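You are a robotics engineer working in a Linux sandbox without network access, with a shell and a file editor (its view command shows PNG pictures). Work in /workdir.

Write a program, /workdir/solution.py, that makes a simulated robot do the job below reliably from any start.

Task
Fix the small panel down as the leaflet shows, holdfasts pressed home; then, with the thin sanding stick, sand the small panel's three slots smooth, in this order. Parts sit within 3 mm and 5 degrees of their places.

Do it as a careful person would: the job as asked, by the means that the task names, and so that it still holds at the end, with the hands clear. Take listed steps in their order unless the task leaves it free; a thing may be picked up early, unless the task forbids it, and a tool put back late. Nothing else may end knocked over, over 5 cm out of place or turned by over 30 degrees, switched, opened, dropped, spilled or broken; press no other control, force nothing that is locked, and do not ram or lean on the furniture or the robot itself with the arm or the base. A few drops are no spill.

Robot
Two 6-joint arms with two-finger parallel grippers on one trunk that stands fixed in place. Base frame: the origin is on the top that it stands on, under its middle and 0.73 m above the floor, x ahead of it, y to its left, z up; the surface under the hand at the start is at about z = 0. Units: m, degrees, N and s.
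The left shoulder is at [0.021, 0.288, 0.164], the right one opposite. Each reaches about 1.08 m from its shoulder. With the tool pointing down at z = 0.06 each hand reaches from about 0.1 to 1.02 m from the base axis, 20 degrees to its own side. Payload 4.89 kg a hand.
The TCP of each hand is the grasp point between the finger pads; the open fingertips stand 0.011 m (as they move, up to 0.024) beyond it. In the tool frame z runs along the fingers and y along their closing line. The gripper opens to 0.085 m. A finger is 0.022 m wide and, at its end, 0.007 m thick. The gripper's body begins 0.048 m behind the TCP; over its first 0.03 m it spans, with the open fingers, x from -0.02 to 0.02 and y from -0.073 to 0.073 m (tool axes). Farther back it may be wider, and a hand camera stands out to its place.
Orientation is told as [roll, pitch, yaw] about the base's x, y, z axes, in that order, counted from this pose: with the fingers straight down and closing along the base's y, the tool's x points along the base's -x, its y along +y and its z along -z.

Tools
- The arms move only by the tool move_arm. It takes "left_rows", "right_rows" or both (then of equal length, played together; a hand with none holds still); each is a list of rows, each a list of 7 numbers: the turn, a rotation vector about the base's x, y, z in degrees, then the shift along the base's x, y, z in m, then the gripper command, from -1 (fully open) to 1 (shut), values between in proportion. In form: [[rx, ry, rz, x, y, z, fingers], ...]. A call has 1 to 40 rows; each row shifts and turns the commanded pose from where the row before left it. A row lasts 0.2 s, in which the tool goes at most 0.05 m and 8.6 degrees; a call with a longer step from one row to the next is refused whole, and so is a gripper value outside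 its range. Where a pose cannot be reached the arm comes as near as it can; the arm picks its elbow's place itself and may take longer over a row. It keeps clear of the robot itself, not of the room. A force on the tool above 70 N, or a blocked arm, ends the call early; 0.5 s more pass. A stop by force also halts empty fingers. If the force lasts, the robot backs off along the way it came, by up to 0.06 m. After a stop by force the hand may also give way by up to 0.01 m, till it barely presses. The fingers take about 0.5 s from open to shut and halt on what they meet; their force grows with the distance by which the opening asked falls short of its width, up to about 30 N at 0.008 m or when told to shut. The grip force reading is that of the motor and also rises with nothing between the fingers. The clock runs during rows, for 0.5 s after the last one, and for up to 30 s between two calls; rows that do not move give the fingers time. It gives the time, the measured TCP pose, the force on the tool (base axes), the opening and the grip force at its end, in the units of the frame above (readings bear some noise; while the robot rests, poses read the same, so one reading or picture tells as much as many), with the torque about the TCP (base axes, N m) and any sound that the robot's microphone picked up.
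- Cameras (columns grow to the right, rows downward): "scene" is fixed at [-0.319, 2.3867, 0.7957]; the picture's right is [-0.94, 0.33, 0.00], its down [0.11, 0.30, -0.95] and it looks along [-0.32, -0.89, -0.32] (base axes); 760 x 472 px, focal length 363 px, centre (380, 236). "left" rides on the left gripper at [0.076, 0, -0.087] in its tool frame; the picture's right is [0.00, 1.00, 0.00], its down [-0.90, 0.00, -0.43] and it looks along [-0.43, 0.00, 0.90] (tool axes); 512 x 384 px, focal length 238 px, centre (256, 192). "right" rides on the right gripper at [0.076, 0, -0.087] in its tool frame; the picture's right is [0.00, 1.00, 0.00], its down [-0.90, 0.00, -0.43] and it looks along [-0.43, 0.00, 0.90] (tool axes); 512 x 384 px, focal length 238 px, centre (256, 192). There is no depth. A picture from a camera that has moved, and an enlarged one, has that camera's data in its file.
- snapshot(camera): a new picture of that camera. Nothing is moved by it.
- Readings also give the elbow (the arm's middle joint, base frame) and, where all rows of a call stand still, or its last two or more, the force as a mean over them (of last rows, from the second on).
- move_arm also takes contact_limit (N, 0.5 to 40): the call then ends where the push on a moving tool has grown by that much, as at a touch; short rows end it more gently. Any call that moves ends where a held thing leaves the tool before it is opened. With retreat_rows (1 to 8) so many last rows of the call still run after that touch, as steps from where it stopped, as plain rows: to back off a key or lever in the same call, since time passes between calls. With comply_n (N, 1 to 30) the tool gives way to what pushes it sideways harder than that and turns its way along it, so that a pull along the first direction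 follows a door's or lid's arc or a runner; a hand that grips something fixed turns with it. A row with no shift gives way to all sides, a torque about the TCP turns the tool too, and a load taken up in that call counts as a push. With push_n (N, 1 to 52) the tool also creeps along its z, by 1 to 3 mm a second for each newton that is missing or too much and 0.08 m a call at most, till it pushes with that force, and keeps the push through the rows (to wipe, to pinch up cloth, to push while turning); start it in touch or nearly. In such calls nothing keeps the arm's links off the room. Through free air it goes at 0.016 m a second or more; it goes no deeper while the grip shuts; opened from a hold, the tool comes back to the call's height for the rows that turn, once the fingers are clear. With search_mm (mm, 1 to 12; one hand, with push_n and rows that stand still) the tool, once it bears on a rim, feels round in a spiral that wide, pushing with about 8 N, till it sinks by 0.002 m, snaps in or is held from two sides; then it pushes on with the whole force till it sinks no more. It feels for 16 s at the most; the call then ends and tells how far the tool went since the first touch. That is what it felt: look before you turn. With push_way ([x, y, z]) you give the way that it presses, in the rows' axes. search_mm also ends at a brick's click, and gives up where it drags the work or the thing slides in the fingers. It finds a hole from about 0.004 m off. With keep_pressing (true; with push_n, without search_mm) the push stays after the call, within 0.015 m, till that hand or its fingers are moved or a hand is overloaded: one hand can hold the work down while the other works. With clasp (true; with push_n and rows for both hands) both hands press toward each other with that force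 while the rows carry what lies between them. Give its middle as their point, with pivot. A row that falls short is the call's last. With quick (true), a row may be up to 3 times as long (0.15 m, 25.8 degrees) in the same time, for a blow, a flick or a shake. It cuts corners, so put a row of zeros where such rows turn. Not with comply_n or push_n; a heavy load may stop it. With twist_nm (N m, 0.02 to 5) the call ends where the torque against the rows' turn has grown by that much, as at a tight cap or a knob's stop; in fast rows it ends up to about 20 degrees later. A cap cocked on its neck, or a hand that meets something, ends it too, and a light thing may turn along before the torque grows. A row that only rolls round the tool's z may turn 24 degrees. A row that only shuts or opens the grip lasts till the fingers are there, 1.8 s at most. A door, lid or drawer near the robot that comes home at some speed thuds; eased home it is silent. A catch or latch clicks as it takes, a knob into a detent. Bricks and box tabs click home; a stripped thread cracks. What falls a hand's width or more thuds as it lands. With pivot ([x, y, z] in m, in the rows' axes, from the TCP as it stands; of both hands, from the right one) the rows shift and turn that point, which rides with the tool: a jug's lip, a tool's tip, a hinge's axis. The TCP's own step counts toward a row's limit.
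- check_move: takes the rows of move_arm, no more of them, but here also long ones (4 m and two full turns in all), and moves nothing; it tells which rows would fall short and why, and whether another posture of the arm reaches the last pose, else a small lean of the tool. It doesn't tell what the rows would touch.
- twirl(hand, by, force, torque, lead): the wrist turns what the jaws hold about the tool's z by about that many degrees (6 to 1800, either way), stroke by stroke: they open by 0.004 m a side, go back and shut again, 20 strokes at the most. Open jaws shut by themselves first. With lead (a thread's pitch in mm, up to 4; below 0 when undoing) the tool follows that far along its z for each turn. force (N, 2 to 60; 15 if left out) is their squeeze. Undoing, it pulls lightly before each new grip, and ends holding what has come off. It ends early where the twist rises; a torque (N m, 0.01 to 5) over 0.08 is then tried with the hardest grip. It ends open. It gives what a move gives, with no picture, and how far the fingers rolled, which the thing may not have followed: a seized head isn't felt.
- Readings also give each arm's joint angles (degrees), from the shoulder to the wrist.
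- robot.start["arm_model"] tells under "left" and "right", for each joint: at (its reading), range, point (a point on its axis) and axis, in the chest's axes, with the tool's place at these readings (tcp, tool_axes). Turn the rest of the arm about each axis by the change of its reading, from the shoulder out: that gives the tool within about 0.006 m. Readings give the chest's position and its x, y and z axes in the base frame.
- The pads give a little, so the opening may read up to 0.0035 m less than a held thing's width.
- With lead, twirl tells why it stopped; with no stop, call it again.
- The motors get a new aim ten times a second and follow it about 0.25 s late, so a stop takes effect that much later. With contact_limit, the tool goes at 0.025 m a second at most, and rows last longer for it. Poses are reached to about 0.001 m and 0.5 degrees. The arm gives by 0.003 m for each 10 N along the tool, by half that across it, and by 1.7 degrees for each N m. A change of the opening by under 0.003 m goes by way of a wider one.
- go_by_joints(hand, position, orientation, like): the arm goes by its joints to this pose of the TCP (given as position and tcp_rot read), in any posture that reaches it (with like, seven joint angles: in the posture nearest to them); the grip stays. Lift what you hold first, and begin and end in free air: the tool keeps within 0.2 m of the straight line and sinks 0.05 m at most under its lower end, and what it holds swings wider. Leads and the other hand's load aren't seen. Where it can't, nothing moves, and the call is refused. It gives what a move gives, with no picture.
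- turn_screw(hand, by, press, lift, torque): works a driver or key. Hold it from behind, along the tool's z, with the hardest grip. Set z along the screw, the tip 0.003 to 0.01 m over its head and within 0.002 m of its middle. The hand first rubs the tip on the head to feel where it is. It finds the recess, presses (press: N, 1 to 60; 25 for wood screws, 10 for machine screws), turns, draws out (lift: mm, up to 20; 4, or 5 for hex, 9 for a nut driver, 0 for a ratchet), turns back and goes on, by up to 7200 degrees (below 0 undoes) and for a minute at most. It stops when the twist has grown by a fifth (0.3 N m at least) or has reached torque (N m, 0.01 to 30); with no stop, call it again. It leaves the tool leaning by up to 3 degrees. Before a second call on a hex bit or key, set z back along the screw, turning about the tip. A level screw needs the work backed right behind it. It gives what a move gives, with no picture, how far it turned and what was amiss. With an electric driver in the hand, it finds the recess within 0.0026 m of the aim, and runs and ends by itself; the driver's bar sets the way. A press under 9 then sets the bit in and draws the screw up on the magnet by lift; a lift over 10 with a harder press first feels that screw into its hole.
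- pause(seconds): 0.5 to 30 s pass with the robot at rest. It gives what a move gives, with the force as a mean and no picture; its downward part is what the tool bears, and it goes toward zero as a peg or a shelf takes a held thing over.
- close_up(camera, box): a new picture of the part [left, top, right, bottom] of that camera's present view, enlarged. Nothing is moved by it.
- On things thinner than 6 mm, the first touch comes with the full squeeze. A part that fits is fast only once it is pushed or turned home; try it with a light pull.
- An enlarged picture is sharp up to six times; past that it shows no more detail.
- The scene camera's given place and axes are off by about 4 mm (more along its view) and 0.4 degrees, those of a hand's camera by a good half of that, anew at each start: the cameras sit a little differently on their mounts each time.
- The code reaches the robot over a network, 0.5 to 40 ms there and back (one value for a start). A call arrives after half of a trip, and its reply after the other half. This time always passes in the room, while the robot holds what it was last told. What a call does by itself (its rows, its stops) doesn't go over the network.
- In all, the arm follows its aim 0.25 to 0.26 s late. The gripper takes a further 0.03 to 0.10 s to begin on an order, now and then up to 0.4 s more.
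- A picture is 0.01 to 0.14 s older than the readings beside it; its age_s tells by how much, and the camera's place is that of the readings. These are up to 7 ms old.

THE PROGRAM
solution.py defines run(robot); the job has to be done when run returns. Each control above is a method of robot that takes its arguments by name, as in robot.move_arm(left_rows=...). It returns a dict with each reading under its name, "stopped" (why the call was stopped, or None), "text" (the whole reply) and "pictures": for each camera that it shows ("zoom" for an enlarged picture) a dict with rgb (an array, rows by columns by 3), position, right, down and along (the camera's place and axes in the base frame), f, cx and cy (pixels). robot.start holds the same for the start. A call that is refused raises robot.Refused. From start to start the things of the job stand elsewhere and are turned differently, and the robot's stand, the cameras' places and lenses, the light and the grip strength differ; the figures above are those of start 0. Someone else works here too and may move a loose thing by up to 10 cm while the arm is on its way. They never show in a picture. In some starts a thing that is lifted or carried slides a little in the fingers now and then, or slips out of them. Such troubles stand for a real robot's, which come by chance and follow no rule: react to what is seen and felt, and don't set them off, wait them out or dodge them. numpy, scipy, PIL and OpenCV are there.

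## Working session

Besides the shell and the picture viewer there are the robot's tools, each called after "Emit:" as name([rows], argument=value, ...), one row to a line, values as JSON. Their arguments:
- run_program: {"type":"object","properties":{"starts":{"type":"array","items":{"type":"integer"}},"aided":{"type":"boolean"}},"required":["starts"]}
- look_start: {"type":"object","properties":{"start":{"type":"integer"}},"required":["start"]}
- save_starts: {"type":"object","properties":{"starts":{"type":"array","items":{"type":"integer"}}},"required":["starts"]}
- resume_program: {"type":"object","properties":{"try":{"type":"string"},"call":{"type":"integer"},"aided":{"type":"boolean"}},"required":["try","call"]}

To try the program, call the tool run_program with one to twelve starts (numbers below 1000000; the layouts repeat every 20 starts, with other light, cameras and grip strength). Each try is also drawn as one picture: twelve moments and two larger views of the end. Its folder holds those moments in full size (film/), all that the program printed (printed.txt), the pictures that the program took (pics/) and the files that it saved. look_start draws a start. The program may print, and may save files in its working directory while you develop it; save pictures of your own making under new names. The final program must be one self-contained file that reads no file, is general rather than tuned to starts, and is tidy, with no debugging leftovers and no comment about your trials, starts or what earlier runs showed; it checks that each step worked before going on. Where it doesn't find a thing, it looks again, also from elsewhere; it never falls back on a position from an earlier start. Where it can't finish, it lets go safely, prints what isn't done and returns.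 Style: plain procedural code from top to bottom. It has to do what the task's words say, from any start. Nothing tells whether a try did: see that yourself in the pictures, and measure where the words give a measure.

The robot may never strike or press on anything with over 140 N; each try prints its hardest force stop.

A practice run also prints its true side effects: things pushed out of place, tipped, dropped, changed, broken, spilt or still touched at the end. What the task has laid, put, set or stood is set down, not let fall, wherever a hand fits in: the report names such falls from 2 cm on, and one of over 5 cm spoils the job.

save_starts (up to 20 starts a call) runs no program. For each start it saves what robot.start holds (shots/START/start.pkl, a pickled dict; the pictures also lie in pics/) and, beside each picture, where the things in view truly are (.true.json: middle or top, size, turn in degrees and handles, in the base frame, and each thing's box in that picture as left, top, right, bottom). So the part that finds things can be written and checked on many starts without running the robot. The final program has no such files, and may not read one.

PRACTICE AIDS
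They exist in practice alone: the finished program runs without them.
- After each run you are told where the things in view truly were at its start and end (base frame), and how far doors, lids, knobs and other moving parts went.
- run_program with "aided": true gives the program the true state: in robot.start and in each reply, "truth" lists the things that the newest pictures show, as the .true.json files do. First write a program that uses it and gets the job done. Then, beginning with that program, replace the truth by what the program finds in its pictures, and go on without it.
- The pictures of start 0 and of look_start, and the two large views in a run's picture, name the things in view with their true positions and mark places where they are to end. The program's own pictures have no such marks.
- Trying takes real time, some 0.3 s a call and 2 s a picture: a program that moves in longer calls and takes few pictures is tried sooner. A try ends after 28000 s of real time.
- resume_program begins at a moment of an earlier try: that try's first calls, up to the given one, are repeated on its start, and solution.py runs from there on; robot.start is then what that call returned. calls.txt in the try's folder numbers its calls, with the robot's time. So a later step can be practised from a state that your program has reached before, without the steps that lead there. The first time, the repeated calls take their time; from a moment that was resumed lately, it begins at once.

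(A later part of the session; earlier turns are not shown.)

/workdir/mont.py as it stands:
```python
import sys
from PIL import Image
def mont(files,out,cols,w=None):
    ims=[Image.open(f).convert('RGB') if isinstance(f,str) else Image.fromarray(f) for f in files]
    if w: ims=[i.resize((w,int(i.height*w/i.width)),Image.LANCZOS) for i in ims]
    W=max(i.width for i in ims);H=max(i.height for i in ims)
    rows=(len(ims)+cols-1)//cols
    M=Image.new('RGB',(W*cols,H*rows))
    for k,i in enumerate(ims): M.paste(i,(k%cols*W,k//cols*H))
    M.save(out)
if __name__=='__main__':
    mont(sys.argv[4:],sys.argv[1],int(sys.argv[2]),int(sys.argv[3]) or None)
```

```bash
cd /workdir && cat src/4_survey.py src/6_job.py
```

```text
# ---------------------------------------------------------------- where things belong

def named(kind):
    return [name for name in S["things"] if kind_of(name) == kind]


def work_frame():
    """The pose of the panel when it lies on the blocks."""
    return S["things"]["board"] @ shift(WORK_X, 0, BLOCK_HEIGHT)


def seats(kind):
    """The poses in which a part belongs on the board."""
    if kind == "block":
        return [work_frame() @ turn(z=angle) @ shift(0, PINS[1][1], -BLOCK_HEIGHT) for angle in (0, 180)]
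    if kind == "panel":
        return [work_frame() @ turn(z=angle) for angle in (0, 180)]
    return [S["things"]["board"] @ shift(x, y, BLOCK_HEIGHT + PANEL_HEIGHT - PAD_HEIGHT) for x, y in HOLES]


def parts_to_be():
    """All parts as they will sit on the board."""
    return {f"{kind} to be {k}": seat for kind in ("block", "panel", "holdfast") for k, seat in enumerate(seats(kind))}


def as_if(things, function, *arguments):
    """What a function would give if these were the things on the bench."""
    known, S["things"] = S["things"], things
    try:
        return function(*arguments)
    finally:
        S["things"] = known


def in_place(name):
    kind = kind_of(name)
    if kind not in ("block", "panel", "holdfast"):
        return False
    middle = shift(*SKIN[kind].mean(0))
    return any(np.less(apart(S["things"][name] @ middle, seat @ middle), (0.003, 5)).all() for seat in seats(kind))


def loose(kind):
    return [name for name in named(kind) if not in_place(name)]


def free_seats(kind):
    filled = [S["things"][name] for name in named(kind) if in_place(name)]
    return [seat for seat in seats(kind) if all(apart(seat, pose)[0] > 0.02 for pose in filled)]


def over_board(name):
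    """Whether any of a thing is on or over the board."""
    points = apply(inverse(S["things"]["board"]) @ S["things"][name], SKIN[kind_of(name)])
    return ((abs(points[:, :2]) < PARTS["board"][0].max(0)[:2] - 0.003).all(1) & (points[:, 2] > -0.005)).any()


# ---------------------------------------------------------------- looking about

def gaze(target, distance, yaw=0.0, slant=0.0):
    """The tool pose whose camera looks at a point from a distance, clear of the fingers."""
    return (shift(*target) @ turn(z=yaw) @ turn(y=slant) @ shift(z=distance)
            @ turn(y=11) @ DOWN @ shift(*-CAMERA_AT))


def parking(hand):
    return gaze((0.34, 0.48 * SIDE[hand], 0), 0.5)


def park(hand):
    S["opening"][hand] = S["opening"][hand] if S["load"][hand] else OPEN
    if apart(tool_pose(hand), parking(hand))[0] > 0.02:
        travel(hand, parking(hand))


def view_from(hand, pose, points=None):
    park(OTHER[hand])
    travel(hand, pose)
    return look(hand, points)


# Places from above which the bench is searched: a first round, and a second for what that did not find.
ROUNDS = [[("left", 0.36, 0.42, 0), ("left", 0.24, 0.12, 0), ("left", 0.5, 0.08, 0), ("right", 0.45, -0.45, 0),
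           ("right", 0.27, -0.33, 0), ("right", 0.19, -0.1, 0), ("right", 0.5, -0.17, 0)],
          [("right", 0.58, -0.33, 40), ("right", 0.36, -0.2, -40), ("right", 0.3, -0.55, -60), ("left", 0.17, 0.0, 0),
           ("left", 0.38, 0.2, 40), ("left", 0.55, 0.32, -40), ("left", 0.27, 0.5, 60)]]


def overview(places):
    return [view_from(hand, gaze((x, y, 0), 0.5, yaw)) for hand, x, y, yaw in places]


def calibrate(pictures):
    """Measures the board and how both cameras sit on their mounts, from several sides."""
    board = S["things"]["board"]
    close = [view_from(hand, gaze(board[:3, 3], 0.38, yaw, slant), corners("board", board))
             for hand in ("right", "left") for yaw, slant in ((-70, -22), (0, 12), (70, -22))]
    for _ in range(2):
        board, share = fit("board", board, pictures + close, ON_BENCH, calibrate=True)
    log("board", board[:3, 3], heading(board), share, [difference(np.eye(4), S["mount"][h]) for h in HANDS])
    if share < SOUGHT["board"][1]:
        raise Trouble("the board could not be measured")
    S["things"]["board"], S["calibrated"] = board, True
    return close


def confirm(pictures):
    """Measures the loose things anew, and forgets those that the pictures no longer show."""
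    for name, known in list(S["things"].items()):
        kind = kind_of(name)
        if kind in LOOSE_KINDS and name not in S["fast"] and not (kind == "block" and not loose("panel") and "panel" in S["things"]):
            pose, share = refit(name, known, pictures)
            log("confirm", name, round(share, 2), apart(pose, known))
            if share < SOUGHT[kind][1] or kind == "block" and not upright(known, 20):
                del S["things"][name]
            elif not in_place(name) or apart(pose, known)[0] > 0.004:
                S["things"][name] = pose


def survey():
    """Finds everything on the bench."""
    pictures = []
    for places in ROUNDS:
        pictures += overview(places)
        if not find("board", pictures):
            continue
        if not S["calibrated"]:
            find("leaflet", pictures)
            calibrate(pictures)
        confirm(pictures)
        if all([find(kind, pictures) for kind in LOOSE_KINDS]):
            log("things", [(n, p[:3, 3].round(4), round(heading(p), 1), round(np.degrees(np.arccos(min(p[2, 2], 1))))) for n, p in S["things"].items()])
            return
    missing = [kind for kind in ("board",) + LOOSE_KINDS if len(named(kind)) < SOUGHT[kind][0]]
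    raise Trouble("not found: " + ", ".join(missing))


def begin(robot):
    start = robot.start
    S.update({"robot": robot, "now": start, "shoulder": {}, "lens": {}, "mount": {}, "opening": {}, "load": {},
              "things": {}, "calibrated": False, "failed grips": [], "laid down": set(), "fast": set(),
              "stick taken": False, "rough": list(itertools.product(SLOTS, (-1, 1))), "inspected": False, "inspections": 0})
    for hand in HANDS:
        raw = start["pictures"][hand]
        S["shoulder"][hand] = np.add(start["arm_model"][hand]["point"][0], start["chest position"])
        S["lens"][hand] = {"f": raw["f"], "centre": np.array([raw["cx"], raw["cy"]]),
                           "on tool": inverse(tool_pose(hand)) @ camera_frame(hand, raw)}
        S["opening"][hand], S["load"][hand], S["mount"][hand] = OPEN, None, np.eye(4)
    for hand in HANDS:
        play(hand, line(tool_pose(hand), raised(tool_pose(hand), 0.36)))


def side_views(hand):
    return [(distance, 90 * SIDE[hand] + yaw, slant) for yaw in (0, -15, 15, -35, 35, -60, 60)
            for slant in (55, 45, 35) for distance in (0.3, 0.38)]


def watch(hand, name, points, views):
    """Takes a hand to the first of the views (distance, yaw, slant) from which it sees these points of a thing freely."""
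    for view in views:
        pose = gaze(np.mean(points, axis=0), *view)
        if not hidden(name, points, apply(pose, CAMERA_AT)).any() and clearance(hand, pose, OPEN) > 0.03:
            log("watch", hand, view)
            return travel(hand, pose)
    raise Trouble(f"the {hand} hand finds no place to look from")


# ---------------------------------------------------------------- fixing the panel down

def move_aside(names):
    """Puts one of these things on a roomy part of the bench."""
    lay_down(take(names)[0])


def turn_up(names):
    """Turns one of these toppled blocks by a quarter, and looks how it has come to lie."""
    move_aside(names)
    survey()


def in_the_way(name, kind):
    """Whether a thing lies where a part of this kind has to come down."""
    points = apply(S["things"][name], SKIN[kind_of(name)])
    return over_board(name) and any(depth_outside(kind, apply(inverse(seat), points) * [1, 1, 0]).min() < 0.012
                                    for seat in free_seats(kind))


def hemmed_in(name, least):
    """Whether a holdfast that can be gripped now will be much harder to grip once the panel lies on its blocks."""
    staying = {other: pose for other, pose in S["things"].items() if other in (name, "stick") or kind_of(other) not in WIDTH}
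    later = as_if(staying | parts_to_be(), best_grasp, [name])[0]
    return name not in S["laid down"] and later < 0.004 and best_grasp([name])[0] > max(later + 0.004, least)


def set_part(kind):
    """Puts a block on its pins, or the panel on the blocks."""
    names = [name for name in loose(kind) if over_board(name)] or loose(kind)
    if sum(over_board(name) for name in names) > 1 or not best_grasp(names, free_seats(kind))[1]:
        return move_aside(names)
    hand, opening, target = take(names, free_seats(kind))
    name = S["load"][hand][0]
    carry(hand, shift(z=0.045) @ target)
    for _ in range(3):
        measure_load(hand)
        if lower(hand, target, 0.028) < 0.017:
            play(hand, [tool_pose(hand)], rest=6, push_n=15, push_way=[0, 0, -1])
        log("pushed", difference(target, load_pose(hand)))
        if height_over(hand, target) < 0.005:
            break
        straight(hand, shift(z=0.04 - height_over(hand, target)) @ tool_pose(hand))
    else:
        raise Trouble(f"the {kind} does not go down onto its seat")
    release(hand, opening)
    S["things"][name] = target
    set_opening(hand, OPEN)
    check_place(name, [picture_of(hand, name)])
    if not in_place(name):
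        raise Trouble(f"the {kind} does not sit in its place")


def stand_in_hole(hand, target):
    """Lets a holdfast that hangs over its hole down till its pad lies on the panel, and lets go."""
    name = S["load"][hand][0]
    for _ in range(3):
        straight(hand, shift(z=0.035 - height_over(hand, target)) @ tool_pose(hand))
        measure_load(hand, BY_THE_HEAD)
        line_up(hand, shift(z=0.03) @ target)
        measure_load(hand, BY_THE_HEAD)
        if let_into_hole(hand, target, 0.028):
            release(hand, HEAD_OPENING)
            S["things"][name] = target
            return
    raise Trouble("the holdfast does not go into its hole")


def press_home(hand, pose):
    """Presses on a holdfast's head with the shut fingertips."""
    top = shift(*apply(pose, (0, 0, SHANK_LENGTH + fingertip(0)))) @ turn(z=heading(pose)) @ DOWN
    set_opening(hand, 0.0)
    settle(hand, shift(z=0.012) @ top)
    if abs(guarded(hand, shift(z=-0.008) @ top, 4.0) - 0.008) > 0.005:
        raise Trouble("the fingertips did not meet the holdfast's head")
    play(hand, [tool_pose(hand)], rest=9, push_n=30)
    straight(hand, shift(z=0.015) @ tool_pose(hand))


def holds_fast(hand, name):
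    """Tries a holdfast with a light pull. If it comes up, it stays in the hand."""
    pose = S["things"][name]
    set_opening(hand, HEAD_OPENING)
    if guarded(hand, pose @ HEAD_GRASP["holdfast"]) > 0.004:
        raise Trouble("the fingers touched something on their way to the holdfast's head")
    squeeze(hand, name, pose)
    if guarded(hand, shift(z=0.007) @ tool_pose(hand), 6.0) < 0.004:
        return False
    release(hand, HEAD_OPENING)
    S["things"][name] = pose
    return True


def fasten(name, hand=None):
    """Presses home a holdfast that stands in its hole. One that stands askew is first set right."""
    seat = min(seats("holdfast"), key=lambda pose: apart(pose, S["things"][name])[0])
    if not hand:
        hand = max(HANDS, key=lambda either: SIDE[either] * (inverse(work_frame()) @ seat)[1, 3])
        park(OTHER[hand])
        travel(hand, hover_over(seat @ HEAD_GRASP["holdfast"]))
        watch(OTHER[hand], name, apply(seat, [[0, 0, 0.03], [0, 0, 0.11]]), side_views(OTHER[hand]))
    for _ in range(3):
        pose = check_place(name, [picture_of(either, name) for either in HANDS])
        square = in_place(name) and apart(pose, seat)[1] < 2.5
        if square:
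            press_home(hand, pose)
        if holds_fast(hand, name):
            break
        stand_in_hole(hand, seat)
    else:
        raise Trouble("the holdfast does not hold fast")
    if not square:
        press_home(hand, pose)
        release(hand, HEAD_OPENING)
    check_place(name, [picture_of(either, name) for either in HANDS])
    log("seated", difference(seat, S["things"][name]))
    if not in_place(name):
        raise Trouble("the holdfast does not sit in its place")
    S["fast"].add(name)


def set_holdfast():
    """Takes a holdfast up, stands it in its hole with the pad on the panel, and presses it home."""
    hand = take_by_the_head([name for name in loose("holdfast") if over_board(name)] or loose("holdfast"))
    name = S["load"][hand][0]
    target = max(free_seats("holdfast"), key=lambda pose: SIDE[hand] * pose[1, 3])
    carry(hand, shift(z=0.085) @ target)
    straight(hand, shift(z=-0.05) @ tool_pose(hand))
    watch_load(hand)
    stand_in_hole(hand, target)
    fasten(name, hand)


# ---------------------------------------------------------------- sanding

RUB = 4.0  # push on a wall, N
STROKE = (-0.041, -0.007)  # lowest and highest place of the stick's tip, from the panel's underside
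WANDER = 0.036  # how far the stick goes towards each end of a slot
MOST_INSPECTIONS = 3


def panel_frame():
    """The panel's pose, turned so that its axes run like the board's."""
    pose = S["things"]["panel"]
    return pose if pose[:3, 0] @ work_frame()[:3, 0] > 0 else pose @ turn(z=180)


def rub_wall(hand, slot, side):
    """Rubs a wall with strokes along the stick, wandering from end to end and dwelling at the ends."""
    panel = panel_frame()
    push = {"push_n": RUB, "push_way": [*map(float, side * panel[:3, 1])]}
    for passes, way in enumerate((1, -1, 1)):
        here = apply(inverse(panel) @ load_pose(hand), (0, 0, 0.04)) - (0, 0, 0.04)
        across = here[1] if passes else slot + side * (SLOT_HALF_WIDTH - PAPER_RADIUS)
        heights = np.resize([STROKE[0], np.mean(STROKE), STROKE[1], np.mean(STROKE)], 40)
        places = [(-way * WANDER * np.cos(angle), across, z) for angle, z in zip(np.linspace(0, np.pi, 40), heights)]
        poses = [shift(*panel[:3, :3] @ (place - here)) @ tool_pose(hand) for place in places]
        if not passes:
            straight(hand, poses[0])
            play(hand, [tool_pose(hand)], rest=5, **push)
            poses = [shift(*difference(poses[0], tool_pose(hand))[1]) @ pose for pose in poses]
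        stopped = play(hand, poses, **push)["stopped"]
        check_grip(hand)
        beyond = side * (apply(inverse(panel) @ load_pose(hand), (0, 0, 0.04))[1] - slot)
        log("rubbed", slot, side, round(beyond, 4), S["now"][hand + "_wrist_torque"])
        if stopped or not 0 < beyond < 0.014:
            raise Trouble(f"the stick did not run along the wall: {stopped or 'it was not felt where it should be'}")


def put_stick_back(hand):
    """Stands the stick in its hole in the tool stand."""
    park(OTHER[hand])
    homes = [stick_home(S["things"]["stand"]) @ turn(z=angle) for angle in (0, 180, 90, 270)]
    rooms = [min(room_to_work(hand, "stick", home, inverse(S["load"][hand][1]), HEAD_OPENING), 0.02) for home in homes]
    spin = inverse(homes[0]) @ homes[np.argmax(rooms)]
    carry(hand, shift(z=0.075) @ homes[0] @ spin)
    watch_load(hand)
    for _ in range(3):
        home = stick_home(check_place("stand", [picture_of(either, "stand") for either in HANDS])) @ spin
        measure_load(hand, BY_THE_HEAD)
        line_up(hand, shift(z=0.048) @ home)
        measure_load(hand, BY_THE_HEAD)
        if let_into_hole(hand, home, 0.048):
            break
        straight(hand, shift(z=0.075 - height_over(hand, home)) @ tool_pose(hand))
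    else:
        raise Trouble("the stick does not go into its stand")
    release(hand, HEAD_OPENING)
    S["things"]["stick"] = home
    check_place("stick", [picture_of(either, "stick") for either in HANDS])


def stick_at_home():
    stick, stand = (S["things"].get(name) for name in ("stick", "stand"))
    return stick is not None and stand is not None and apart(stick, stick_home(stand))[0] < 0.006 and upright(stick, 6)


def sand():
    """Takes the stick, sands the walls that are rough, and puts the stick back."""
    ways = [panel_frame() @ shift(z=PANEL_HEIGHT + 0.018) @ turn(z=angle) for angle in (0, 180)]
    hand = take_by_the_head(["stick"], ways)
    grasp = inverse(S["load"][hand][1])
    way = max(ways, key=lambda pose: min(room_to_work(hand, "stick", pose, grasp, 0.015), 0.03) - abs(wrist_roll(hand, pose @ grasp)) / 1e5)
    watching = False
    for slot in sorted({slot for slot, _ in S["rough"]}, key=lambda slot: SIDE[hand] * slot):
        above = shift(*(slot * panel_frame()[:3, 1])) @ way
        inside = shift(z=STROKE[0] - PANEL_HEIGHT - 0.018) @ above
        if watching:
            straight(hand, above @ inverse(S["load"][hand][1]))
        else:
            carry(hand, above)
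            watch_load(hand)
            watching = True
        measure_load(hand, BY_THE_HEAD)
        line_up(hand, above)
        if guarded(hand, inside @ inverse(S["load"][hand][1]), 4.0) > 0.004:
            raise Trouble("the stick did not go into the slot")
        for side in (-1, 1):
            if (slot, side) in S["rough"]:
                rub_wall(hand, slot, side)
                S["rough"].remove((slot, side))
        straight(hand, inside @ inverse(S["load"][hand][1]))
        straight(hand, above @ inverse(S["load"][hand][1]))
    put_stick_back(hand)


def fibres(picture, slot, side):
    """The share of a wall that raised fibres cover. They show as small light specks."""
    xs, zs = np.meshgrid(np.arange(-0.045, 0.045, 0.00025), np.arange(0, PANEL_HEIGHT, 0.00025))
    wall = apply(panel_frame(), np.dstack([xs, np.full_like(xs, slot + side * SLOT_HALF_WIDTH), zs]))
    brightness = cv2.GaussianBlur(sample(picture["log"], project(picture, wall)).mean(2), (0, 0), 1)
    specks = cv2.morphologyEx(brightness, cv2.MORPH_TOPHAT, np.ones((11, 11))) > 0.15
    return specks[(abs(xs) < 0.04) & (abs(zs - PANEL_HEIGHT / 2) < 0.0065)].mean()


def inspect():
    """Looks at all six walls from close by and notes those that are still rough."""
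    rough = []
    for hand in HANDS:
        side = -SIDE[hand]
        park(OTHER[hand])
        walls = {slot: apply(panel_frame(), box((-0.05, 0.05), (slot + side * SLOT_HALF_WIDTH,), (0, PANEL_HEIGHT))) for slot in SLOTS}
        watch(hand, "panel", apply(panel_frame(), [[0, slot, PANEL_HEIGHT + 0.003] for slot in SLOTS]),
              [(distance, 90 * SIDE[hand] + yaw, 35) for distance in (0.3, 0.36, 0.44) for yaw in (0, -15, 15)])
        check_place("panel", [picture_of(hand, "panel")])
        shares = {slot: fibres(look(hand, walls[slot]), slot, side) for slot in SLOTS}
        log("fibres", side, shares)
        rough += [(slot, side) for slot in SLOTS if shares[slot] > 0.002]
    S["rough"], S["inspected"] = rough, not rough
    S["inspections"] += 1


# ---------------------------------------------------------------- the job

def next_step():
    """The step that is due, given where things are: function and arguments. None when the job is done."""
    fallen = [name for name in named("block") if top_face(S["things"][name])]
    if fallen:
        return turn_up, fallen
    for kind in ("block", "panel"):
        if loose(kind):
            others = [name for other in WIDTH if other != kind for name in (named if other == "panel" else loose)(other)]
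            first = ([name for name in others if in_the_way(name, kind)]
                     or [name for name in loose("holdfast") if hemmed_in(name, 0.004 if kind == "block" else -1)])
            return (move_aside, first) if first else (set_part, kind)
    for name in named("holdfast"):
        if in_place(name) and name not in S["fast"]:
            return fasten, name
    if loose("holdfast"):
        return (set_holdfast,)
    if S["inspections"] == MOST_INSPECTIONS:
        return None
    if S["rough"] or not stick_at_home():
        return (sand,)
    return None if S["inspected"] else (inspect,)


def free_hands():
    """Takes both hands up and away from what they are near, and sets down what they hold."""
    for hand in HANDS:
        if S["load"][hand] and has_slipped(hand):
            S["load"][hand] = None
        if not S["load"][hand]:
            if tool_pose(hand)[2, 3] < 0.26:
                set_opening(hand, min(max(grip_width(hand) + 0.01, 0.025), OPEN))
                guarded(hand, hover_over(tool_pose(hand)), 15.0)
            set_opening(hand, OPEN)
    for hand in HANDS:
        if S["load"][hand]:
            if clearance(hand, tool_pose(hand), grip_width(hand), load=S["load"][hand], other=MAST) < 0.01:
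                guarded(hand, shift(z=0.07) @ tool_pose(hand), 15.0)
            lay_down(hand)


def work():
    """Does step after step until the job is done."""
    for _ in range(25):
        step = next_step()
        log("STEP", step and (step[0].__name__, step[1:]))
        if not step:
            return
        step[0](*step[1:])
    raise Trouble("the steps do not lead to the end")


def give_up():
    """Leaves both hands empty and clear, as far as they can get."""
    for hand in HANDS:
        with suppress(Trouble):
            free_hands()
        with suppress(Trouble):
            if S["load"][hand]:
                guarded(hand, shift(z=-0.4) @ tool_pose(hand))
                release(hand, grip_width(hand) + 0.016)
            park(hand)


def not_done():
    """The parts of the job that are not done, in words."""
    parts = {"putting the blocks on their pins": sum(map(in_place, named("block"))) == 2,
             "laying the panel on the blocks": any(map(in_place, named("panel"))),
             "pressing both holdfasts home": len(S["fast"]) == 2,
             "sanding the slots smooth": S["inspected"],
             "putting the stick back": not S["stick taken"] or stick_at_home()}
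    return [words for words, done in parts.items() if not done]


def run(robot):
    begin(robot)
    for _ in range(25):
        try:
            free_hands()
            survey()
            work()
            for hand in HANDS:
                park(hand)
            break
        except Trouble as why:
            print(f"Trying again, because {why}.")
            log("TROUBLE", why)
    else:
        give_up()
    if not_done():
        print("Not done: " + ", ".join(not_done()) + ".")
    else:
        print("The panel is fixed down, its slots are smooth and the stick is back in its stand.")
```

```bash
cd /workdir && cat src/5_handling.py; cat dev/drop.py; cat sv.py
```

```text
# ---------------------------------------------------------------- choosing a grip

HOVER = 0.09
LIFT = {"block": 0.026, "panel": 0.026, "holdfast": 0.035, "stick": 0.055}
WIDTH = {"block": 0.056, "panel": 0.044, "holdfast": 0.013, "stick": 0.015}
# Holdfasts and the stick are used hanging from the fingers, held by the head.
HEAD_GRASP = {"holdfast": shift(-0.004, 0, 0.12) @ DOWN, "stick": shift(z=0.158) @ DOWN}
HEAD_OPENING = 0.036
# By a block's top face: its width for the fingers, and the tilt at which it is set down so as to tip nearer to upright.
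BLOCK_WIDTH = {0: 0.056, 90: 0.05, 180: 0.056, 270: 0.064}
TURNING_UP = {0: 0, 90: -35, 180: 125, 270: 35}


def can_pass(kind, grasp):
    """Whether a hand with this grasp leaves the other room to take the thing by its head."""
    hands = [gripper_balls(0.03), gripper_balls(HEAD_OPENING)]
    for balls, pose in zip(hands, (grasp, HEAD_GRASP[kind])):
        balls[:, :3] = apply(pose, balls[:, :3])
    return min(gap(a[a[:, 3] > 0.01], b) for a, b in (hands, hands[::-1])) > 0.006 and gap(*hands) > 0.002


def fits_round(kind, grasp, opening):
    """Whether the open gripper gets to a grasp without touching the thing itself."""
    balls = gripper_balls(opening)
    return all((depth_outside(kind, apply(grasp @ shift(z=z), balls[:, :3])) - balls[:, 3]).min() > 0.002
               for z in (0.004, -0.006, -0.016, -0.03))


def side_grasps(kind, pose, hand, corner):
    """Ways to hold a thin thing across its length, with the fingertips just past its axis."""
    across = unit(np.cross(pose[2, :3], [0, 0, 1]))
    level = np.eye(4)
    level[:3, :3] = np.column_stack([[0, 0, 1], across, np.cross([0, 0, 1], across)])
    offsets = (0, -0.006, 0.005, -0.014, -0.03, -0.045, -0.06) + ((0.015,) if kind == "holdfast" else (-0.09, 0.03, 0.055, 0.08))
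    for off, spare, lean in itertools.product(offsets, (0.021, 0.011), (0, 10, -10, 25, -25, 50, -50)):
        tip = shift(z=BALANCE[kind] + off) @ level @ turn(x=lean) @ shift(z=corner - 0.003)
        awkward = min(abs(off) * 200, 5.5) + (spare < 0.02) + np.sqrt(abs(lean)) * 0.8
        yield tip @ hand @ shift(z=-fingertip(WIDTH[kind])), WIDTH[kind] + spare, awkward


def grasps(name):
    """Ways to hold a thing: tool pose in its frame, opening beforehand, and how awkward each is."""
    kind, pose = kind_of(name), S["things"][name]
    for flip, tilt in itertools.product((0, 180), (0, 15, -15, 30, -30, 45, -45, 58, -58)):
        hand = turn(z=flip) @ turn(y=tilt) @ DOWN
        corner = 0.011 * np.sin(np.radians(abs(tilt)))
        if kind == "block":
            face = top_face(pose)
            top = shift(z=BLOCK_WIDTH[face] / 2) @ turn(x=face) @ shift(z=0.025) if face % 180 else shift(z=0.025) @ turn(x=face) @ shift(z=0.022)
            for x, spare in itertools.product((0, 0.02, -0.02) + (0.04, -0.04) * (face != 270), (0.018, 0.008)):
                yield top @ shift(x) @ hand, BLOCK_WIDTH[face] + spare, abs(tilt) / 30 + abs(x) * 30 + (spare < 0.01)
        if kind == "panel" and abs(tilt) <= 30:
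            for y in (-0.033, 0.033):
                yield shift(0, y, 0.003 + corner) @ hand @ shift(z=-fingertip(WIDTH[kind])), 0.054, abs(tilt) / 15
        if kind in HEAD_GRASP and upright(pose, 60) and abs(tilt) <= 15 and (kind == "stick" or flip == 0):
            yield HEAD_GRASP[kind] @ inverse(DOWN) @ hand, HEAD_OPENING, abs(tilt) / 5
        if kind in HEAD_GRASP and not upright(pose, 10):
            for grasp, opening, awkward in side_grasps(kind, pose, hand, corner):
                yield grasp, opening, awkward + abs(tilt) / 15


def from_the_side(kind, grasp):
    return kind in HEAD_GRASP and abs(grasp[2, 2]) < 0.9


def off_balance(kind, grasp):
    """Whether a grasp is only good for sliding a holdfast, since it would swing down if lifted."""
    return kind == "holdfast" and from_the_side(kind, grasp) and apply(grasp, (0, 0, 0.024))[2] < BALANCE[kind] - 0.024


def hover_over(pose):
    return pose @ shift(z=-HOVER)


def room_to_work(hand, name, pose, grasp, opening):
    """The room that an arm has to grip a thing of this pose, to get there and to lift it, with the other arm parked."""
    other = np.vstack(arm_balls(OTHER[hand], parking(OTHER[hand]), OPEN)[:2])
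    room, there = np.inf, pose @ grasp
    for tool, load in ((there, None), (there @ shift(z=-HOVER / 3), None), (hover_over(there), None),
                       (shift(z=LIFT[kind_of(name)]) @ there, (name, inverse(grasp)))):
        if room > 0:
            room = min(room, clearance(hand, tool, opening, S["things"] if load else [name], load, other))
    return room


def best_grasp(names, targets=(None,)):
    """The roomiest way to take one of the things so that the hand can also bring it to one of the targets:
    its score, and name, hand, grasp, opening and target (None if there is no way)."""
    best, best_score = None, -1.0
    options = [(awkward, name, grasp, opening) for name in names for grasp, opening, awkward in grasps(name)]
    for awkward, name, grasp, opening in sorted(options, key=lambda option: option[0]):
        if 0.02 - 0.004 * awkward < best_score:
            break
        kind, pose = kind_of(name), S["things"][name] @ grasp
        if from_the_side(kind, grasp):
            if pose[2, 2] > 0.1 or not fits_round(kind, grasp, opening):
                continue
            awkward += 2 * (not can_pass(kind, grasp))
        awkward += 3 * sum(np.less(apart(pose, failed), (0.015, 12)).all() for failed in S["failed grips"])
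        for hand in HANDS if 0.02 - 0.004 * awkward > best_score else ():
            room_here = room_to_work(hand, name, S["things"][name], grasp, opening)
            for target in () if room_here < 0.003 else (None,) if from_the_side(kind, grasp) else targets:
                room = room_here if target is None else min(room_here, room_to_work(hand, name, target, grasp, opening))
                reach = np.linalg.norm(pose[:3, 3] - S["shoulder"][hand])
                strain = abs(wrist_roll(hand, pose)) / 1e5 + reach / 400 + max(reach - 0.68, 0) / 16
                score = min(room, 0.02) - 0.004 * awkward - strain
                if room > 0.003 and score > best_score:
                    best, best_score = (name, hand, grasp, opening, target), score
    log("grasp", best and (best[0], best[1], (S["things"][best[0]] @ best[2])[:3, 2], best[2][:3, 3], best[3]), round(best_score, 4))
    return best_score, best


# ---------------------------------------------------------------- taking and setting down

IN_HAND = (0.5, 6, 0.5, 0.008, 0.0005, 0.005)
BY_THE_SIDE = (5, 6, 0.7, 0.008, 0.0007, 0.004)
BY_THE_HEAD = (0.7, 6, 5, 0.005, 0.0005, 0.005)


def picture_of(hand, name):
    return look(hand, corners(name, S["things"][name], 0.02))


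def check_place(name, pictures):
    """Measures a thing anew near where it was seen before."""
    known = S["things"][name]
    pose, share = refit(name, known, pictures)
    log("check", name, round(share, 2), difference(known, pose))
    if share < 0.8 * SOUGHT[kind_of(name)][1]:
        raise Trouble(f"the {kind_of(name)} is not where it was")
    S["things"][name] = pose
    return pose


def has_slipped(hand):
    return grip_width(hand) < 0.65 * WIDTH[kind_of(S["load"][hand][0])]


def check_grip(hand):
    if has_slipped(hand):
        raise Trouble(f"the {kind_of(S['load'][hand][0])} has slipped out of the fingers")


def guarded(hand, goal, limit=6.0, step=0.005):
    """Goes straight towards the goal until something is touched. Tells how much of the way is left."""
    play(hand, line(tool_pose(hand), goal, step), rest=2, contact_limit=limit)
    return apart(tool_pose(hand), goal)[0]


def straight(hand, goal):
    stopped = play(hand, line(tool_pose(hand), goal, 0.012), rest=2)["stopped"]
    if stopped:
        raise Trouble(f"the {hand} hand was stopped: {stopped}")


def hold(hand, name, pose):
    """Notes that a hand holds a thing of this pose. The pads set a thin thing's axis midway between them,
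    and the stick's flat sides along them."""
    held = inverse(tool_pose(hand)) @ pose
    if kind_of(name) in HEAD_GRASP:
        along = unit(held[:3, 2] * [1, 0, 1])
        sides = [s * way for s in (-1, 1) for way in (np.array([0, 1, 0]), np.cross([0, 1, 0], along))]
        across = max(sides, key=held[:3, 0].dot) if name == "stick" else unit(np.cross(held[:3, 1], along))
        held[:3] = np.column_stack([across, np.cross(along, across), along, held[:3, 3] * [1, 0, 1]])
    S["load"][hand] = name, held


def squeeze(hand, name, pose):
    """Shuts the fingers on a thing that has this pose, and checks that they hold it."""
    width = BLOCK_WIDTH[top_face(pose)] if kind_of(name) == "block" else WIDTH[kind_of(name)]
    if not -0.005 < set_opening(hand, 0.0) - width < 0.0045:
        raise Trouble(f"the fingers did not get hold of the {kind_of(name)}")
    hold(hand, name, pose)
    S["things"].pop(name, None)


def measure_load(hand, give=IN_HAND):
    """Measures how a thing sits in the fingers: with the hand's own camera, a thin one with both cameras."""
    check_grip(hand)
    name, pose = S["load"][hand][0], load_pose(hand)
    pictures, pivot = [look(hand)], tool_pose(hand) @ shift(z=0.015)
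    if kind_of(name) in HEAD_GRASP:
        pictures.append(look(OTHER[hand], corners(name, pose, 0.015)))
    fitted, share = fit(name, pose, pictures, give, pivot=pivot)
    for swing in (10, -10, 20, -20) if share < 0.65 else ():
        other = fit(name, pivot @ turn(y=swing) @ inverse(pivot) @ pose, pictures, give, pivot=pivot)
        fitted, share = other if other[1] > share + 0.1 else (fitted, share)
    log("in hand", name, round(share, 2), difference(pose, fitted))
    if share < 0.35:
        raise Trouble(f"the {kind_of(name)} does not sit in the fingers as it should")
    hold(hand, name, fitted)


def grip(name, hand, grasp, opening):
    """Goes over a thing, measures it from close by and grips it. Tells whether there was still room for that."""
    kind = kind_of(name)
    park(OTHER[hand])
    S["opening"][hand] = OPEN
    hover = hover_over(S["things"][name] @ grasp)
    pictures = []
    if kind in HEAD_GRASP:
        lookout = max((shift(z=0.05) @ hover @ shift(y=side) for side in (-0.06, 0.06)), key=lambda pose: clearance(hand, pose, OPEN))
        travel(hand, lookout)
        pictures.append(picture_of(hand, name))
    travel(hand, hover)
    goal = check_place(name, pictures + [picture_of(hand, name)]) @ grasp
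    if room_to_work(hand, name, S["things"][name], grasp, opening) < 0:
        return False
    set_opening(hand, opening)
    settle(hand, hover_over(goal))
    deeper = 0.0065 * from_the_side(kind, grasp)  # a thin thing is gripped as deep as the fingers can go
    if guarded(hand, goal @ shift(z=deeper), 4.0) > max(deeper + 0.001, 0.0035):
        raise Trouble(f"the fingers touched something on their way to the {kind}")
    settle(hand, tool_pose(hand) @ shift(z=-0.0012) if S["now"]["stopped"] else goal @ shift(z=deeper))
    share = fit(name, S["things"][name], [look(hand)], (1, 1, 3, 0.004, 0.004, 0.001), 0.004)[1]
    log("before closing", round(share, 2))
    if share < 0.35:
        raise Trouble(f"the {kind} is not between the fingers")
    squeeze(hand, name, S["things"][name])
    S["stick taken"] |= kind == "stick"
    return True


def within_bounds(x, y):
    """Whether a place is on the bench and in easy reach."""
    return 0.19 < x < 0.6 and abs(y - S["things"]["board"][1, 3]) < 0.52 and np.hypot(x - 0.06, abs(y) - 0.42) > 0.29


def first_free(hand, ways):
    """The first of these ways, each a list of tool poses, that leaves hand and load no less room than they have."""
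    start, other = shift(z=0.0015) @ tool_pose(hand), robot_balls(OTHER[hand])

    def room(tool):
        return clearance(hand, tool, grip_width(hand), load=S["load"][hand], other=other)

    least = min(room(start) - 0.002, 0.006)
    for stops in ways:
        if all(room(tool) > least for a, b in zip([start] + stops, stops) for tool in line(a, b, 0.006)):
            log("way", difference(start, stops[0]))
            return stops
    release(hand, grip_width(hand) + 0.01)
    raise Trouble("there is no way out for the gripped thing")


def slide_clear(hand):
    """Slides a gripped thing to where there is more room round its middle, and lets go."""
    (name, held), start = S["load"][hand], shift(z=0.0015) @ tool_pose(hand)
    options = []
    for distance, bearing, angle in itertools.product((0.02, 0.04, 0.07, 0.1, 0.14), np.arange(12) * np.pi / 6, (0, -25, 25)):
        goal = shift(*start[:3, 3] + [distance * np.cos(bearing), distance * np.sin(bearing), 0]) @ turn(z=angle) @ shift(*-start[:3, 3]) @ start
        middle = apply(goal @ held, (0, 0, BALANCE[kind_of(name)]))
        if within_bounds(*middle[:2]):
            headroom = room_around(chain(middle, middle + [0, 0, 0.25], np.linspace(0, 0.06, 6), 6), ())
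            options.append((min(headroom, 0.05) - distance / 6 - abs(angle) / 5000, [goal]))
    guarded(hand, first_free(hand, [way for _, way in sorted(options, key=lambda option: -option[0])])[0], 5.0)
    guarded(hand, shift(z=-tool_pose(hand)[2, 3]) @ tool_pose(hand), 4.0, 0.003)
    release(hand, 0.025)


def draw_out(hand):
    """Draws a thin thing out from under or between others, as far as is needed to lift it."""
    start, along = shift(z=0.0015) @ tool_pose(hand), load_pose(hand)[:3, 2]
    ways = [along, -along] + [np.array([np.cos(bearing), np.sin(bearing), 0.04]) for bearing in np.arange(12) * np.pi / 6]
    outs = [start] + [shift(*distance * way) @ start for distance in (0.02, 0.045, 0.075, 0.11) for way in ways]
    out = first_free(hand, [[out, shift(z=0.09) @ out] for out in outs])[0]
    if out is not start:
        guarded(hand, out, 8.0)


def take(names, targets=(None,)):
    """Lifts one of these things, in a grip that serves for one of the targets. Gives hand, opening and target."""
    for _ in range(4):
        choice = best_grasp(names, targets)[1]
        if not choice:
            break
        name, hand, grasp, opening, target = choice
        kind = kind_of(name)
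        S["failed grips"].append(S["things"][name] @ grasp)  # until it has worked
        if not grip(name, hand, grasp, opening):
            continue
        if off_balance(kind, grasp):
            slide_clear(hand)
            continue
        if kind in HEAD_GRASP:
            draw_out(hand)
        straight(hand, shift(z=LIFT[kind]) @ tool_pose(hand))
        check_grip(hand)
        S["failed grips"].pop()
        if kind not in HEAD_GRASP:
            measure_load(hand)
        return hand, opening, target
    raise Trouble(f"there is no way to grip the {kind_of(names[0])}")


def release(hand, opening):
    """Opens the fingers and draws the hand back along them."""
    if S["load"][hand]:
        S["things"][S["load"][hand][0]] = load_pose(hand)
    S["load"][hand] = None
    set_opening(hand, opening)
    straight(hand, hover_over(tool_pose(hand)))


def carry(hand, pose):
    travel(hand, pose @ inverse(S["load"][hand][1]))


def line_up(hand, pose):
    stopped = settle(hand, pose @ inverse(S["load"][hand][1]))["stopped"]
    if stopped:
        raise Trouble(f"the {hand} hand was stopped: {stopped}")


def height_over(hand, target):
    return load_pose(hand)[2, 3] - target[2, 3]


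def lower(hand, target, height, limit=10.0):
    """Lets the load down onto its seat from some height above. Tells how far above it the load stays."""
    line_up(hand, shift(z=height) @ target)
    guarded(hand, shift(z=-height - 0.009) @ tool_pose(hand), limit)
    check_grip(hand)
    log("lowered", difference(target, load_pose(hand)))
    return height_over(hand, target)


def let_into_hole(hand, target, height):
    """Lets a hanging load down into its hole from some height above its seat, and tells whether it went in.
    If its tip meets the rim, the hand feels for the hole at places further and further round about."""
    if lower(hand, target, height, 4.0) < 0.01:
        return True
    rim = height_over(hand, target)
    for k in range(1, 32):
        straight(hand, shift(z=rim + 0.004 - height_over(hand, target)) @ tool_pose(hand))
        radius, angle = 0.0006 * np.sqrt(k), GOLDEN_ANGLE * k
        line_up(hand, shift(radius * np.cos(angle), radius * np.sin(angle), rim + 0.003) @ target)
        guarded(hand, shift(z=-0.008) @ tool_pose(hand), 4.0, 0.001)
        check_grip(hand)
        log("probed", k, difference(target, load_pose(hand))[1])
        if height_over(hand, target) < rim - 0.003:
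            guarded(hand, shift(z=-height_over(hand, target) - 0.009) @ tool_pose(hand), 8.0, 0.003)
            log("lowered", difference(target, load_pose(hand)))
            break
    return height_over(hand, target) < 0.01


def free_spot(hand):
    """The nearest pose at which the hand can lay its load on bare bench, with room all round."""
    name, held = S["load"][hand]
    kind, pose = kind_of(name), load_pose(hand)
    if kind == "panel":
        rests = [np.eye(4)]
    elif kind == "block":
        rests = [turn(x=TURNING_UP[top_face(DOWN @ held)])]
    elif by_the_head(hand):
        rests = [turn(y=70) @ turn(z=angle) for angle in (0, 180)]
    else:
        rests = [turn(x=90) @ turn(z=angle) for angle in range(0, 360, 180 if kind == "holdfast" else 90)]
        rests = [min(rests, key=lambda rest: (rest @ inverse(held))[2, 2])]
    opening = grip_width(hand) + 0.016
    points = np.vstack([SKIN[kind], apply(inverse(held) @ shift(z=0.006), gripper_balls(opening)[:, :3])])
    rests = [shift(z=-apply(rest, points)[:, 2].min()) @ rest for rest in rests]
    options, middle = [], SKIN[kind].mean(0)
    for x, y, angle, rest in itertools.product(np.arange(0.2, 0.51, 0.04), np.arange(-0.48, 0.49, 0.04), range(0, 360, 30), rests):
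        spot = shift(x, y) @ turn(z=angle) @ rest
        if within_bounds(*apply(spot, middle)[:2]):
            options.append((apart(pose, spot) @ np.array([1, 0.001]), spot))
    options.sort(key=lambda option: option[0])
    for wanted in (0.06, 0.035, 0.015):
        for _, spot in options:
            points = apply(spot, SKIN[kind][::5]) * [1, 1, 0] + [0, 0, 0.01]
            if (room_around(balls_at(points), ()) > wanted
                    and room_to_work(hand, name, shift(z=0.008) @ spot, inverse(held), opening) > wanted / 4):
                return spot
    raise Trouble(f"there is no room to lay the {kind} down")


def lay_down(hand):
    """Sets the load down on bare bench and lets go of it."""
    spot = as_if(S["things"] | parts_to_be(), free_spot, hand)
    S["laid down"].add(S["load"][hand][0])
    log("lay down", spot[:3, 3])
    park(OTHER[hand])
    carry(hand, shift(z=0.06) @ spot)
    guarded(hand, shift(z=-0.07) @ tool_pose(hand))
    check_grip(hand)
    release(hand, grip_width(hand) + 0.016)


# ---------------------------------------------------------------- from hand to hand

def by_the_head(hand):
    return S["load"][hand][1][2, 2] < -0.9


def meeting_place(giver):
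    """A pose for the load at which the other hand can take it by its head: near, low and over bare bench."""
    kind, grasp, taker = kind_of(S["load"][giver][0]), inverse(S["load"][giver][1]), OTHER[giver]
    options = []
    for x, y, z, lean, spin in itertools.product((0.28, 0.35, 0.42), np.arange(-0.3, 0.31, 0.1), (0.15, 0.2, 0.26),
                                                 (0, 25, 50), range(0, 360, 30)):
        pose = shift(x, y, z) @ turn(x=-lean * SIDE[taker]) @ turn(z=spin) @ shift(z=-BALANCE[kind])
        giving = pose @ grasp
        if giving[1, 2] * SIDE[giver] < -0.3 and giving[2, 2] < 0.05:
            rolls = wrist_roll(giver, giving), wrist_roll(taker, pose @ HEAD_GRASP[kind]), wrist_roll(giver, tool_pose(giver))
            bare = min(room_around(np.array([[x, y, 0.02, 0]]), ()), 0.07)
            effort = (abs(rolls[0] - rolls[2]) + abs(rolls[1])) / 3000 + abs(giving[0, 2]) / 20 + abs(lean - 25) / 1000
            options.append((z + effort + apart(giving, tool_pose(giver))[0] / 10 - 2 * bare, pose))
    for _, pose in sorted(options, key=lambda option: option[0]):
        ways = {giver: (pose @ grasp, WIDTH[kind]), taker: (pose @ HEAD_GRASP[kind], HEAD_OPENING)}
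        balls = {hand: np.vstack(arm_balls(hand, *ways[hand])[:2]) for hand in HANDS}
        if all(clearance(hand, hover_over(ways[hand][0]), OPEN, other=balls[OTHER[hand]]) > 0.02
               and clearance(hand, *ways[hand], other=balls[OTHER[hand]][len(gripper_balls(OPEN)):]) > 0.015
               and clearance(hand, *ways[hand], load=S["load"][hand], other=MAST) > 0.03 for hand in HANDS):
            log("meeting", pose[:3, 3], pose[:3, 2], pose[:3, 0])
            return pose
    raise Trouble(f"there is no place to pass the {kind} from hand to hand")


def hand_over(giver):
    """Passes the load to the other hand, which takes it by its head. Gives that hand."""
    taker, name = OTHER[giver], S["load"][giver][0]
    kind = kind_of(name)
    carry(giver, meeting_place(giver))
    travel(taker, hover_over(load_pose(giver) @ HEAD_GRASP[kind]))
    measure_load(giver, BY_THE_SIDE)
    goal = load_pose(giver) @ HEAD_GRASP[kind]
    set_opening(taker, HEAD_OPENING)
    settle(taker, hover_over(goal))
    if guarded(taker, goal, 4.0) > 0.004:
        straight(taker, hover_over(goal))
        raise Trouble(f"the fingers touched something on their way to the {kind}'s head")
    settle(taker, goal)
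    squeeze(taker, name, load_pose(giver))
    S["load"][giver] = None
    release(giver, 0.05)
    set_opening(giver, OPEN)
    measure_load(taker, BY_THE_HEAD)
    park(giver)
    return taker


def take_by_the_head(names, targets=(None,)):
    """Takes up one of these holdfasts, or the stick, so that it hangs from the fingers. Gives the hand."""
    for _ in range(3):
        hand = take(names, targets)[0]
        name, held = S["load"][hand]
        if by_the_head(hand):
            return hand
        if can_pass(kind_of(name), inverse(held)):
            return hand_over(hand)
        lay_down(hand)
    raise Trouble(f"the {kind_of(names[0])} cannot be passed from hand to hand")


def watch_load(hand):
    """Brings the other hand's camera to the side of a hanging load."""
    watch(OTHER[hand], S["load"][hand][0], apply(load_pose(hand), [[0, 0, 0], [0, 0, 0.08]]), side_views(OTHER[hand]))


_play = play
_drop = {}
def play(hand, poses, rest=0, **options):
    """practice only: lets go of a carried thing now and then, to exercise the recovery"""
    if not _drop:
        _drop.update(rng=np.random.default_rng(int(abs(S["robot"].start["left_position"][0]) * 1e4 + S["robot"].start["pictures"]["left"]["rgb"].sum()) % 100000), left=5, per={})
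    load = S["load"][hand]
    if load and not options and len(poses) >= 6 and _drop["left"] and not S["load"][OTHER[hand]]:
        kind = kind_of(load[0])
        if _drop["per"].get(kind, 0) < 2 and _drop["rng"].random() < {"block": 0.45, "panel": 0.55, "holdfast": 0.14, "stick": 0.14}[kind]:
            _drop["left"] -= 1; _drop["per"][kind] = _drop["per"].get(kind, 0) + 1
            cut = int(_drop["rng"].integers(2, len(poses)))
            _play(hand, poses[:cut])
            log("DROP", load[0], load_pose(hand)[:3, 3])
            S["opening"][hand] = WIDTH[kind] + 0.012
            _play(hand, [tool_pose(hand)], rest=3)
            if tool_pose(hand)[2, 3] < 0.2:
                _play(hand, line(tool_pose(hand), shift(z=0.07) @ tool_pose(hand)))
            S["opening"][hand] = 0.0
            _play(hand, [tool_pose(hand)], rest=3)
            return {"stopped": "DROPPED"}
    return _play(hand, poses, rest, **options)
from off import *
def surveys(run):
    """every survey of a run: (index of last picture, picture indices of rounds, truth)"""
    l=load(run); init(l); out=[]; cur=[]
    for i,(n,a,r) in enumerate(l):
        if 'left_position' in r if isinstance(r,dict) else False: S['now']=r
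        if n=='snapshot' and abs(r['pictures'][a['camera']]['position'][2]-0.5)<0.02 and not any(r['S']['load'].values()):
            if cur and (i-cur[-1]>8 or len(cur)==14): out.append(cur); cur=[]
            cur.append(i)
    out.append(cur)
    return l,[c for c in out if len(c)>=7]
def truth_at(l,idx):
    T={}
    for i in idx:
        for o in l[i][2].get('truth',[]): T[(o['name'],tuple(o['centre']))]=o
    return list(T.values())
def state_after(l,i):
    for n,a,r in l[i+1:]:
        if isinstance(r,dict) and 'S' in r and r['S'].get('calibrated'): return pickle.loads(pickle.dumps(r['S']))
    return pickle.loads(pickle.dumps(l[i][2]['S']))
def err(kind,pose,T):
    c=C.corners(kind,pose).mean(0); O=[o for o in T if kind in o['name']]
    return min(np.linalg.norm(c-o['centre']) for o in O)*1000 if O else -1
```

```bash
cd /workdir && cat sub.py && cat pv.py && (python3 th.py 020_start10 2000 | head -40)
```

```text
def sub(f,a,b,n=1):
    f='/workdir/'+f; s=open(f).read(); assert a in s,(f,a); open(f,'w').write(s.replace(a,b) if n==0 else s.replace(a,b,n))
def between(f,a,b,new):
    f='/workdir/'+f; s=open(f).read(); i=s.index(a); j=s.index(b,i+1) if b else len(s); open(f,'w').write(s[:i]+new+s[j:])
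# pv.py cols width run:survey:kind:k,k,.. crop of survey pictures round the true place of a thing
from sv import *
from mont import mont
import sys
ims=[]
for a in sys.argv[3:]:
    run,k,kind,ks=a.split(':'); l,sv=surveys('runs/'+run); idx=sv[int(k)]; S.update(state_after(l,idx[-1])); T=[o for o in truth_at(l,idx) if kind in o['name']]
    print(run,idx[0],[(o['centre'],o['yaw'],o['tilt']) for o in T])
    P=prepared(l[:idx[-1]+1],set(idx))
    for j in map(int,ks.split(',')):
        p=P[idx[j]]; u,v=C.project(p,T[-1]['centre']).astype(int); im=np.pad(p['rgb'],((300,300),(300,300),(0,0)))[v+300-66:v+300+66,u+300-88:u+300+88]
        ims.append(cv2.resize(im,None,fx=3,fy=3,interpolation=cv2.INTER_CUBIC))
mont(ims,'v/a.png',int(sys.argv[1]),int(sys.argv[2]))
49 STEP  set_part, block,
54 check  block 2 0.93 [-0.0001, -0.0013, -0.3036], [0.0003, 0.0001, 0. ]
76 pushed  [ 0.4849, -0.1055, 0.0744], [ 0.0002, -0.0006, -0.0004]
80 check  block 2 0.92 [0.0001, 0.0006, 0.0521], [-0.0004, -0.0008, 0. ]
80 STEP  set_part, block,
83 check  block 0.75 [0.0003, 0.0002, 0.1866], [0.0003, 0.0007, 0. ]
88 TROUBLE  the fingers touched something on their way to the block
117 SEEN ['block 2 314,205,25 h0 t0', 'block 316,-346,1 h75 t0'] TRUE [('block', [315, 206, 57], 90.0, 0), ('block', [316, -346, 32], 166.0, 0)]
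117 STEP  set_part, block,
120 check  block 0.93 [-0.001 , 0.0006, 0.0488], [0.0004, 0.0006, 0. ]
140 pushed  [-0.4688, -0.3284, 0.0675], [ 0.0008, -0.0001, -0.0003]
144 check  block 0.94 [-0.0002, -0.0006, -0.0082], [-0.0002, 0.0001, 0. ]
144 STEP  set_part, panel,
149 check  panel 0.89 [ 0.0018, -0.0032, 0.0289], [-0.0001, -0.001 , 0. ]
165 DROP  panel [0.3761 0.3537 0.1116]
168 TROUBLE  the left hand did not get through: DROPPED
195 SEEN ['block 314,-12,25 h-180 t0', 'panel 375,353,15 h105 t7'] TRUE [('block', [315, -12, 57], -90.0, 0), ('panel', [376, 355, 24], 15.0, 7)]
195 STEP  set_part, panel,
200 check  panel 0.89 [-0.1495, -0.0963, -0.0923], [ 0.0007, 0.0002, -0.0004]
223 pushed  [-0.2082, 0.1877, 0.1327], [0.0004, 0.0002, 0.0007]
227 check  panel 0.8 [ 0.0013, -0.0019, 0.0991], [0.0007, 0.0007, 0. ]
227 STEP  set_holdfast, 
235 check  holdfast 0.93 [ 0.0005, -0.0014, -0.0805], [0. , 0.0015, 0. ]
271 DROP  holdfast [ 0.3419 -0.1606 0.114 ]
273 TROUBLE  the left hand did not get through: DROPPED
300 SEEN ['panel 315,97,75 h0 t0', 'holdfast 332,-182,7 h-39 t89'] TRUE [('panel', [316, 98, 85], -90.0, 0), ('holdf', [353, -121, 9], -39.0, 90), ('stick', [455, -155, 108], 146.0, 90), ('stand', [442, -230, 25], -91.0, 0)]
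300 STEP  set_holdfast, 
306 check  holdfast 2 0.97 [ 0.0002, -0.0008, -0.0892], [ 0.0001, -0.0001, 0. ]
363 check  holdfast 2 0.97 [ 0.435 , 0.3598, -0.0103], [-0.0001, 0.0001, 0.0013]
379 check  holdfast 2 0.97 [ 0.5087, -0.085 , 0.2204], [ 0.0001, 0.0014, -0.0004]
379 STEP  set_holdfast, 
387 check  holdfast 0.77 [11.749 , 15.8955, 0.2009], [ 0.0001, -0. , -0.0012]
395 check  holdfast 0.76 [-0.0014, 0.0016, -0.5535], [-0.0007, -0.0001, -0. ]
419 check  holdfast 0.83 [-0.0792, 0.0593, -0.0892], [0. , 0.0006, 0. ]
438 check  holdfast 0.94 [-0.0006, 0.0001, -0.08 ], [-0.0007, -0.0003, 0.0001]
473 DROP  holdfast [ 0.4333 -0.0297 0.1132]
475 TROUBLE  the left hand did not get through: DROPPED
502 SEEN ['holdfast 2 416,197,4 h0 t1', 'holdfast 425,-28,27 h-2 t19'] TRUE [('panel', [315, 98, 85], -90.0, 0), ('holdf', [385, -25, 78], -94.0, 19), ('holdf', [394, 196, 67], -90.0, 0)]
502 STEP  set_holdfast, 
508 check  holdfast 0.91 [ 0.0014, -0.5902, -0.5592], [ 0.0007, 0.0001, -0. ]
```

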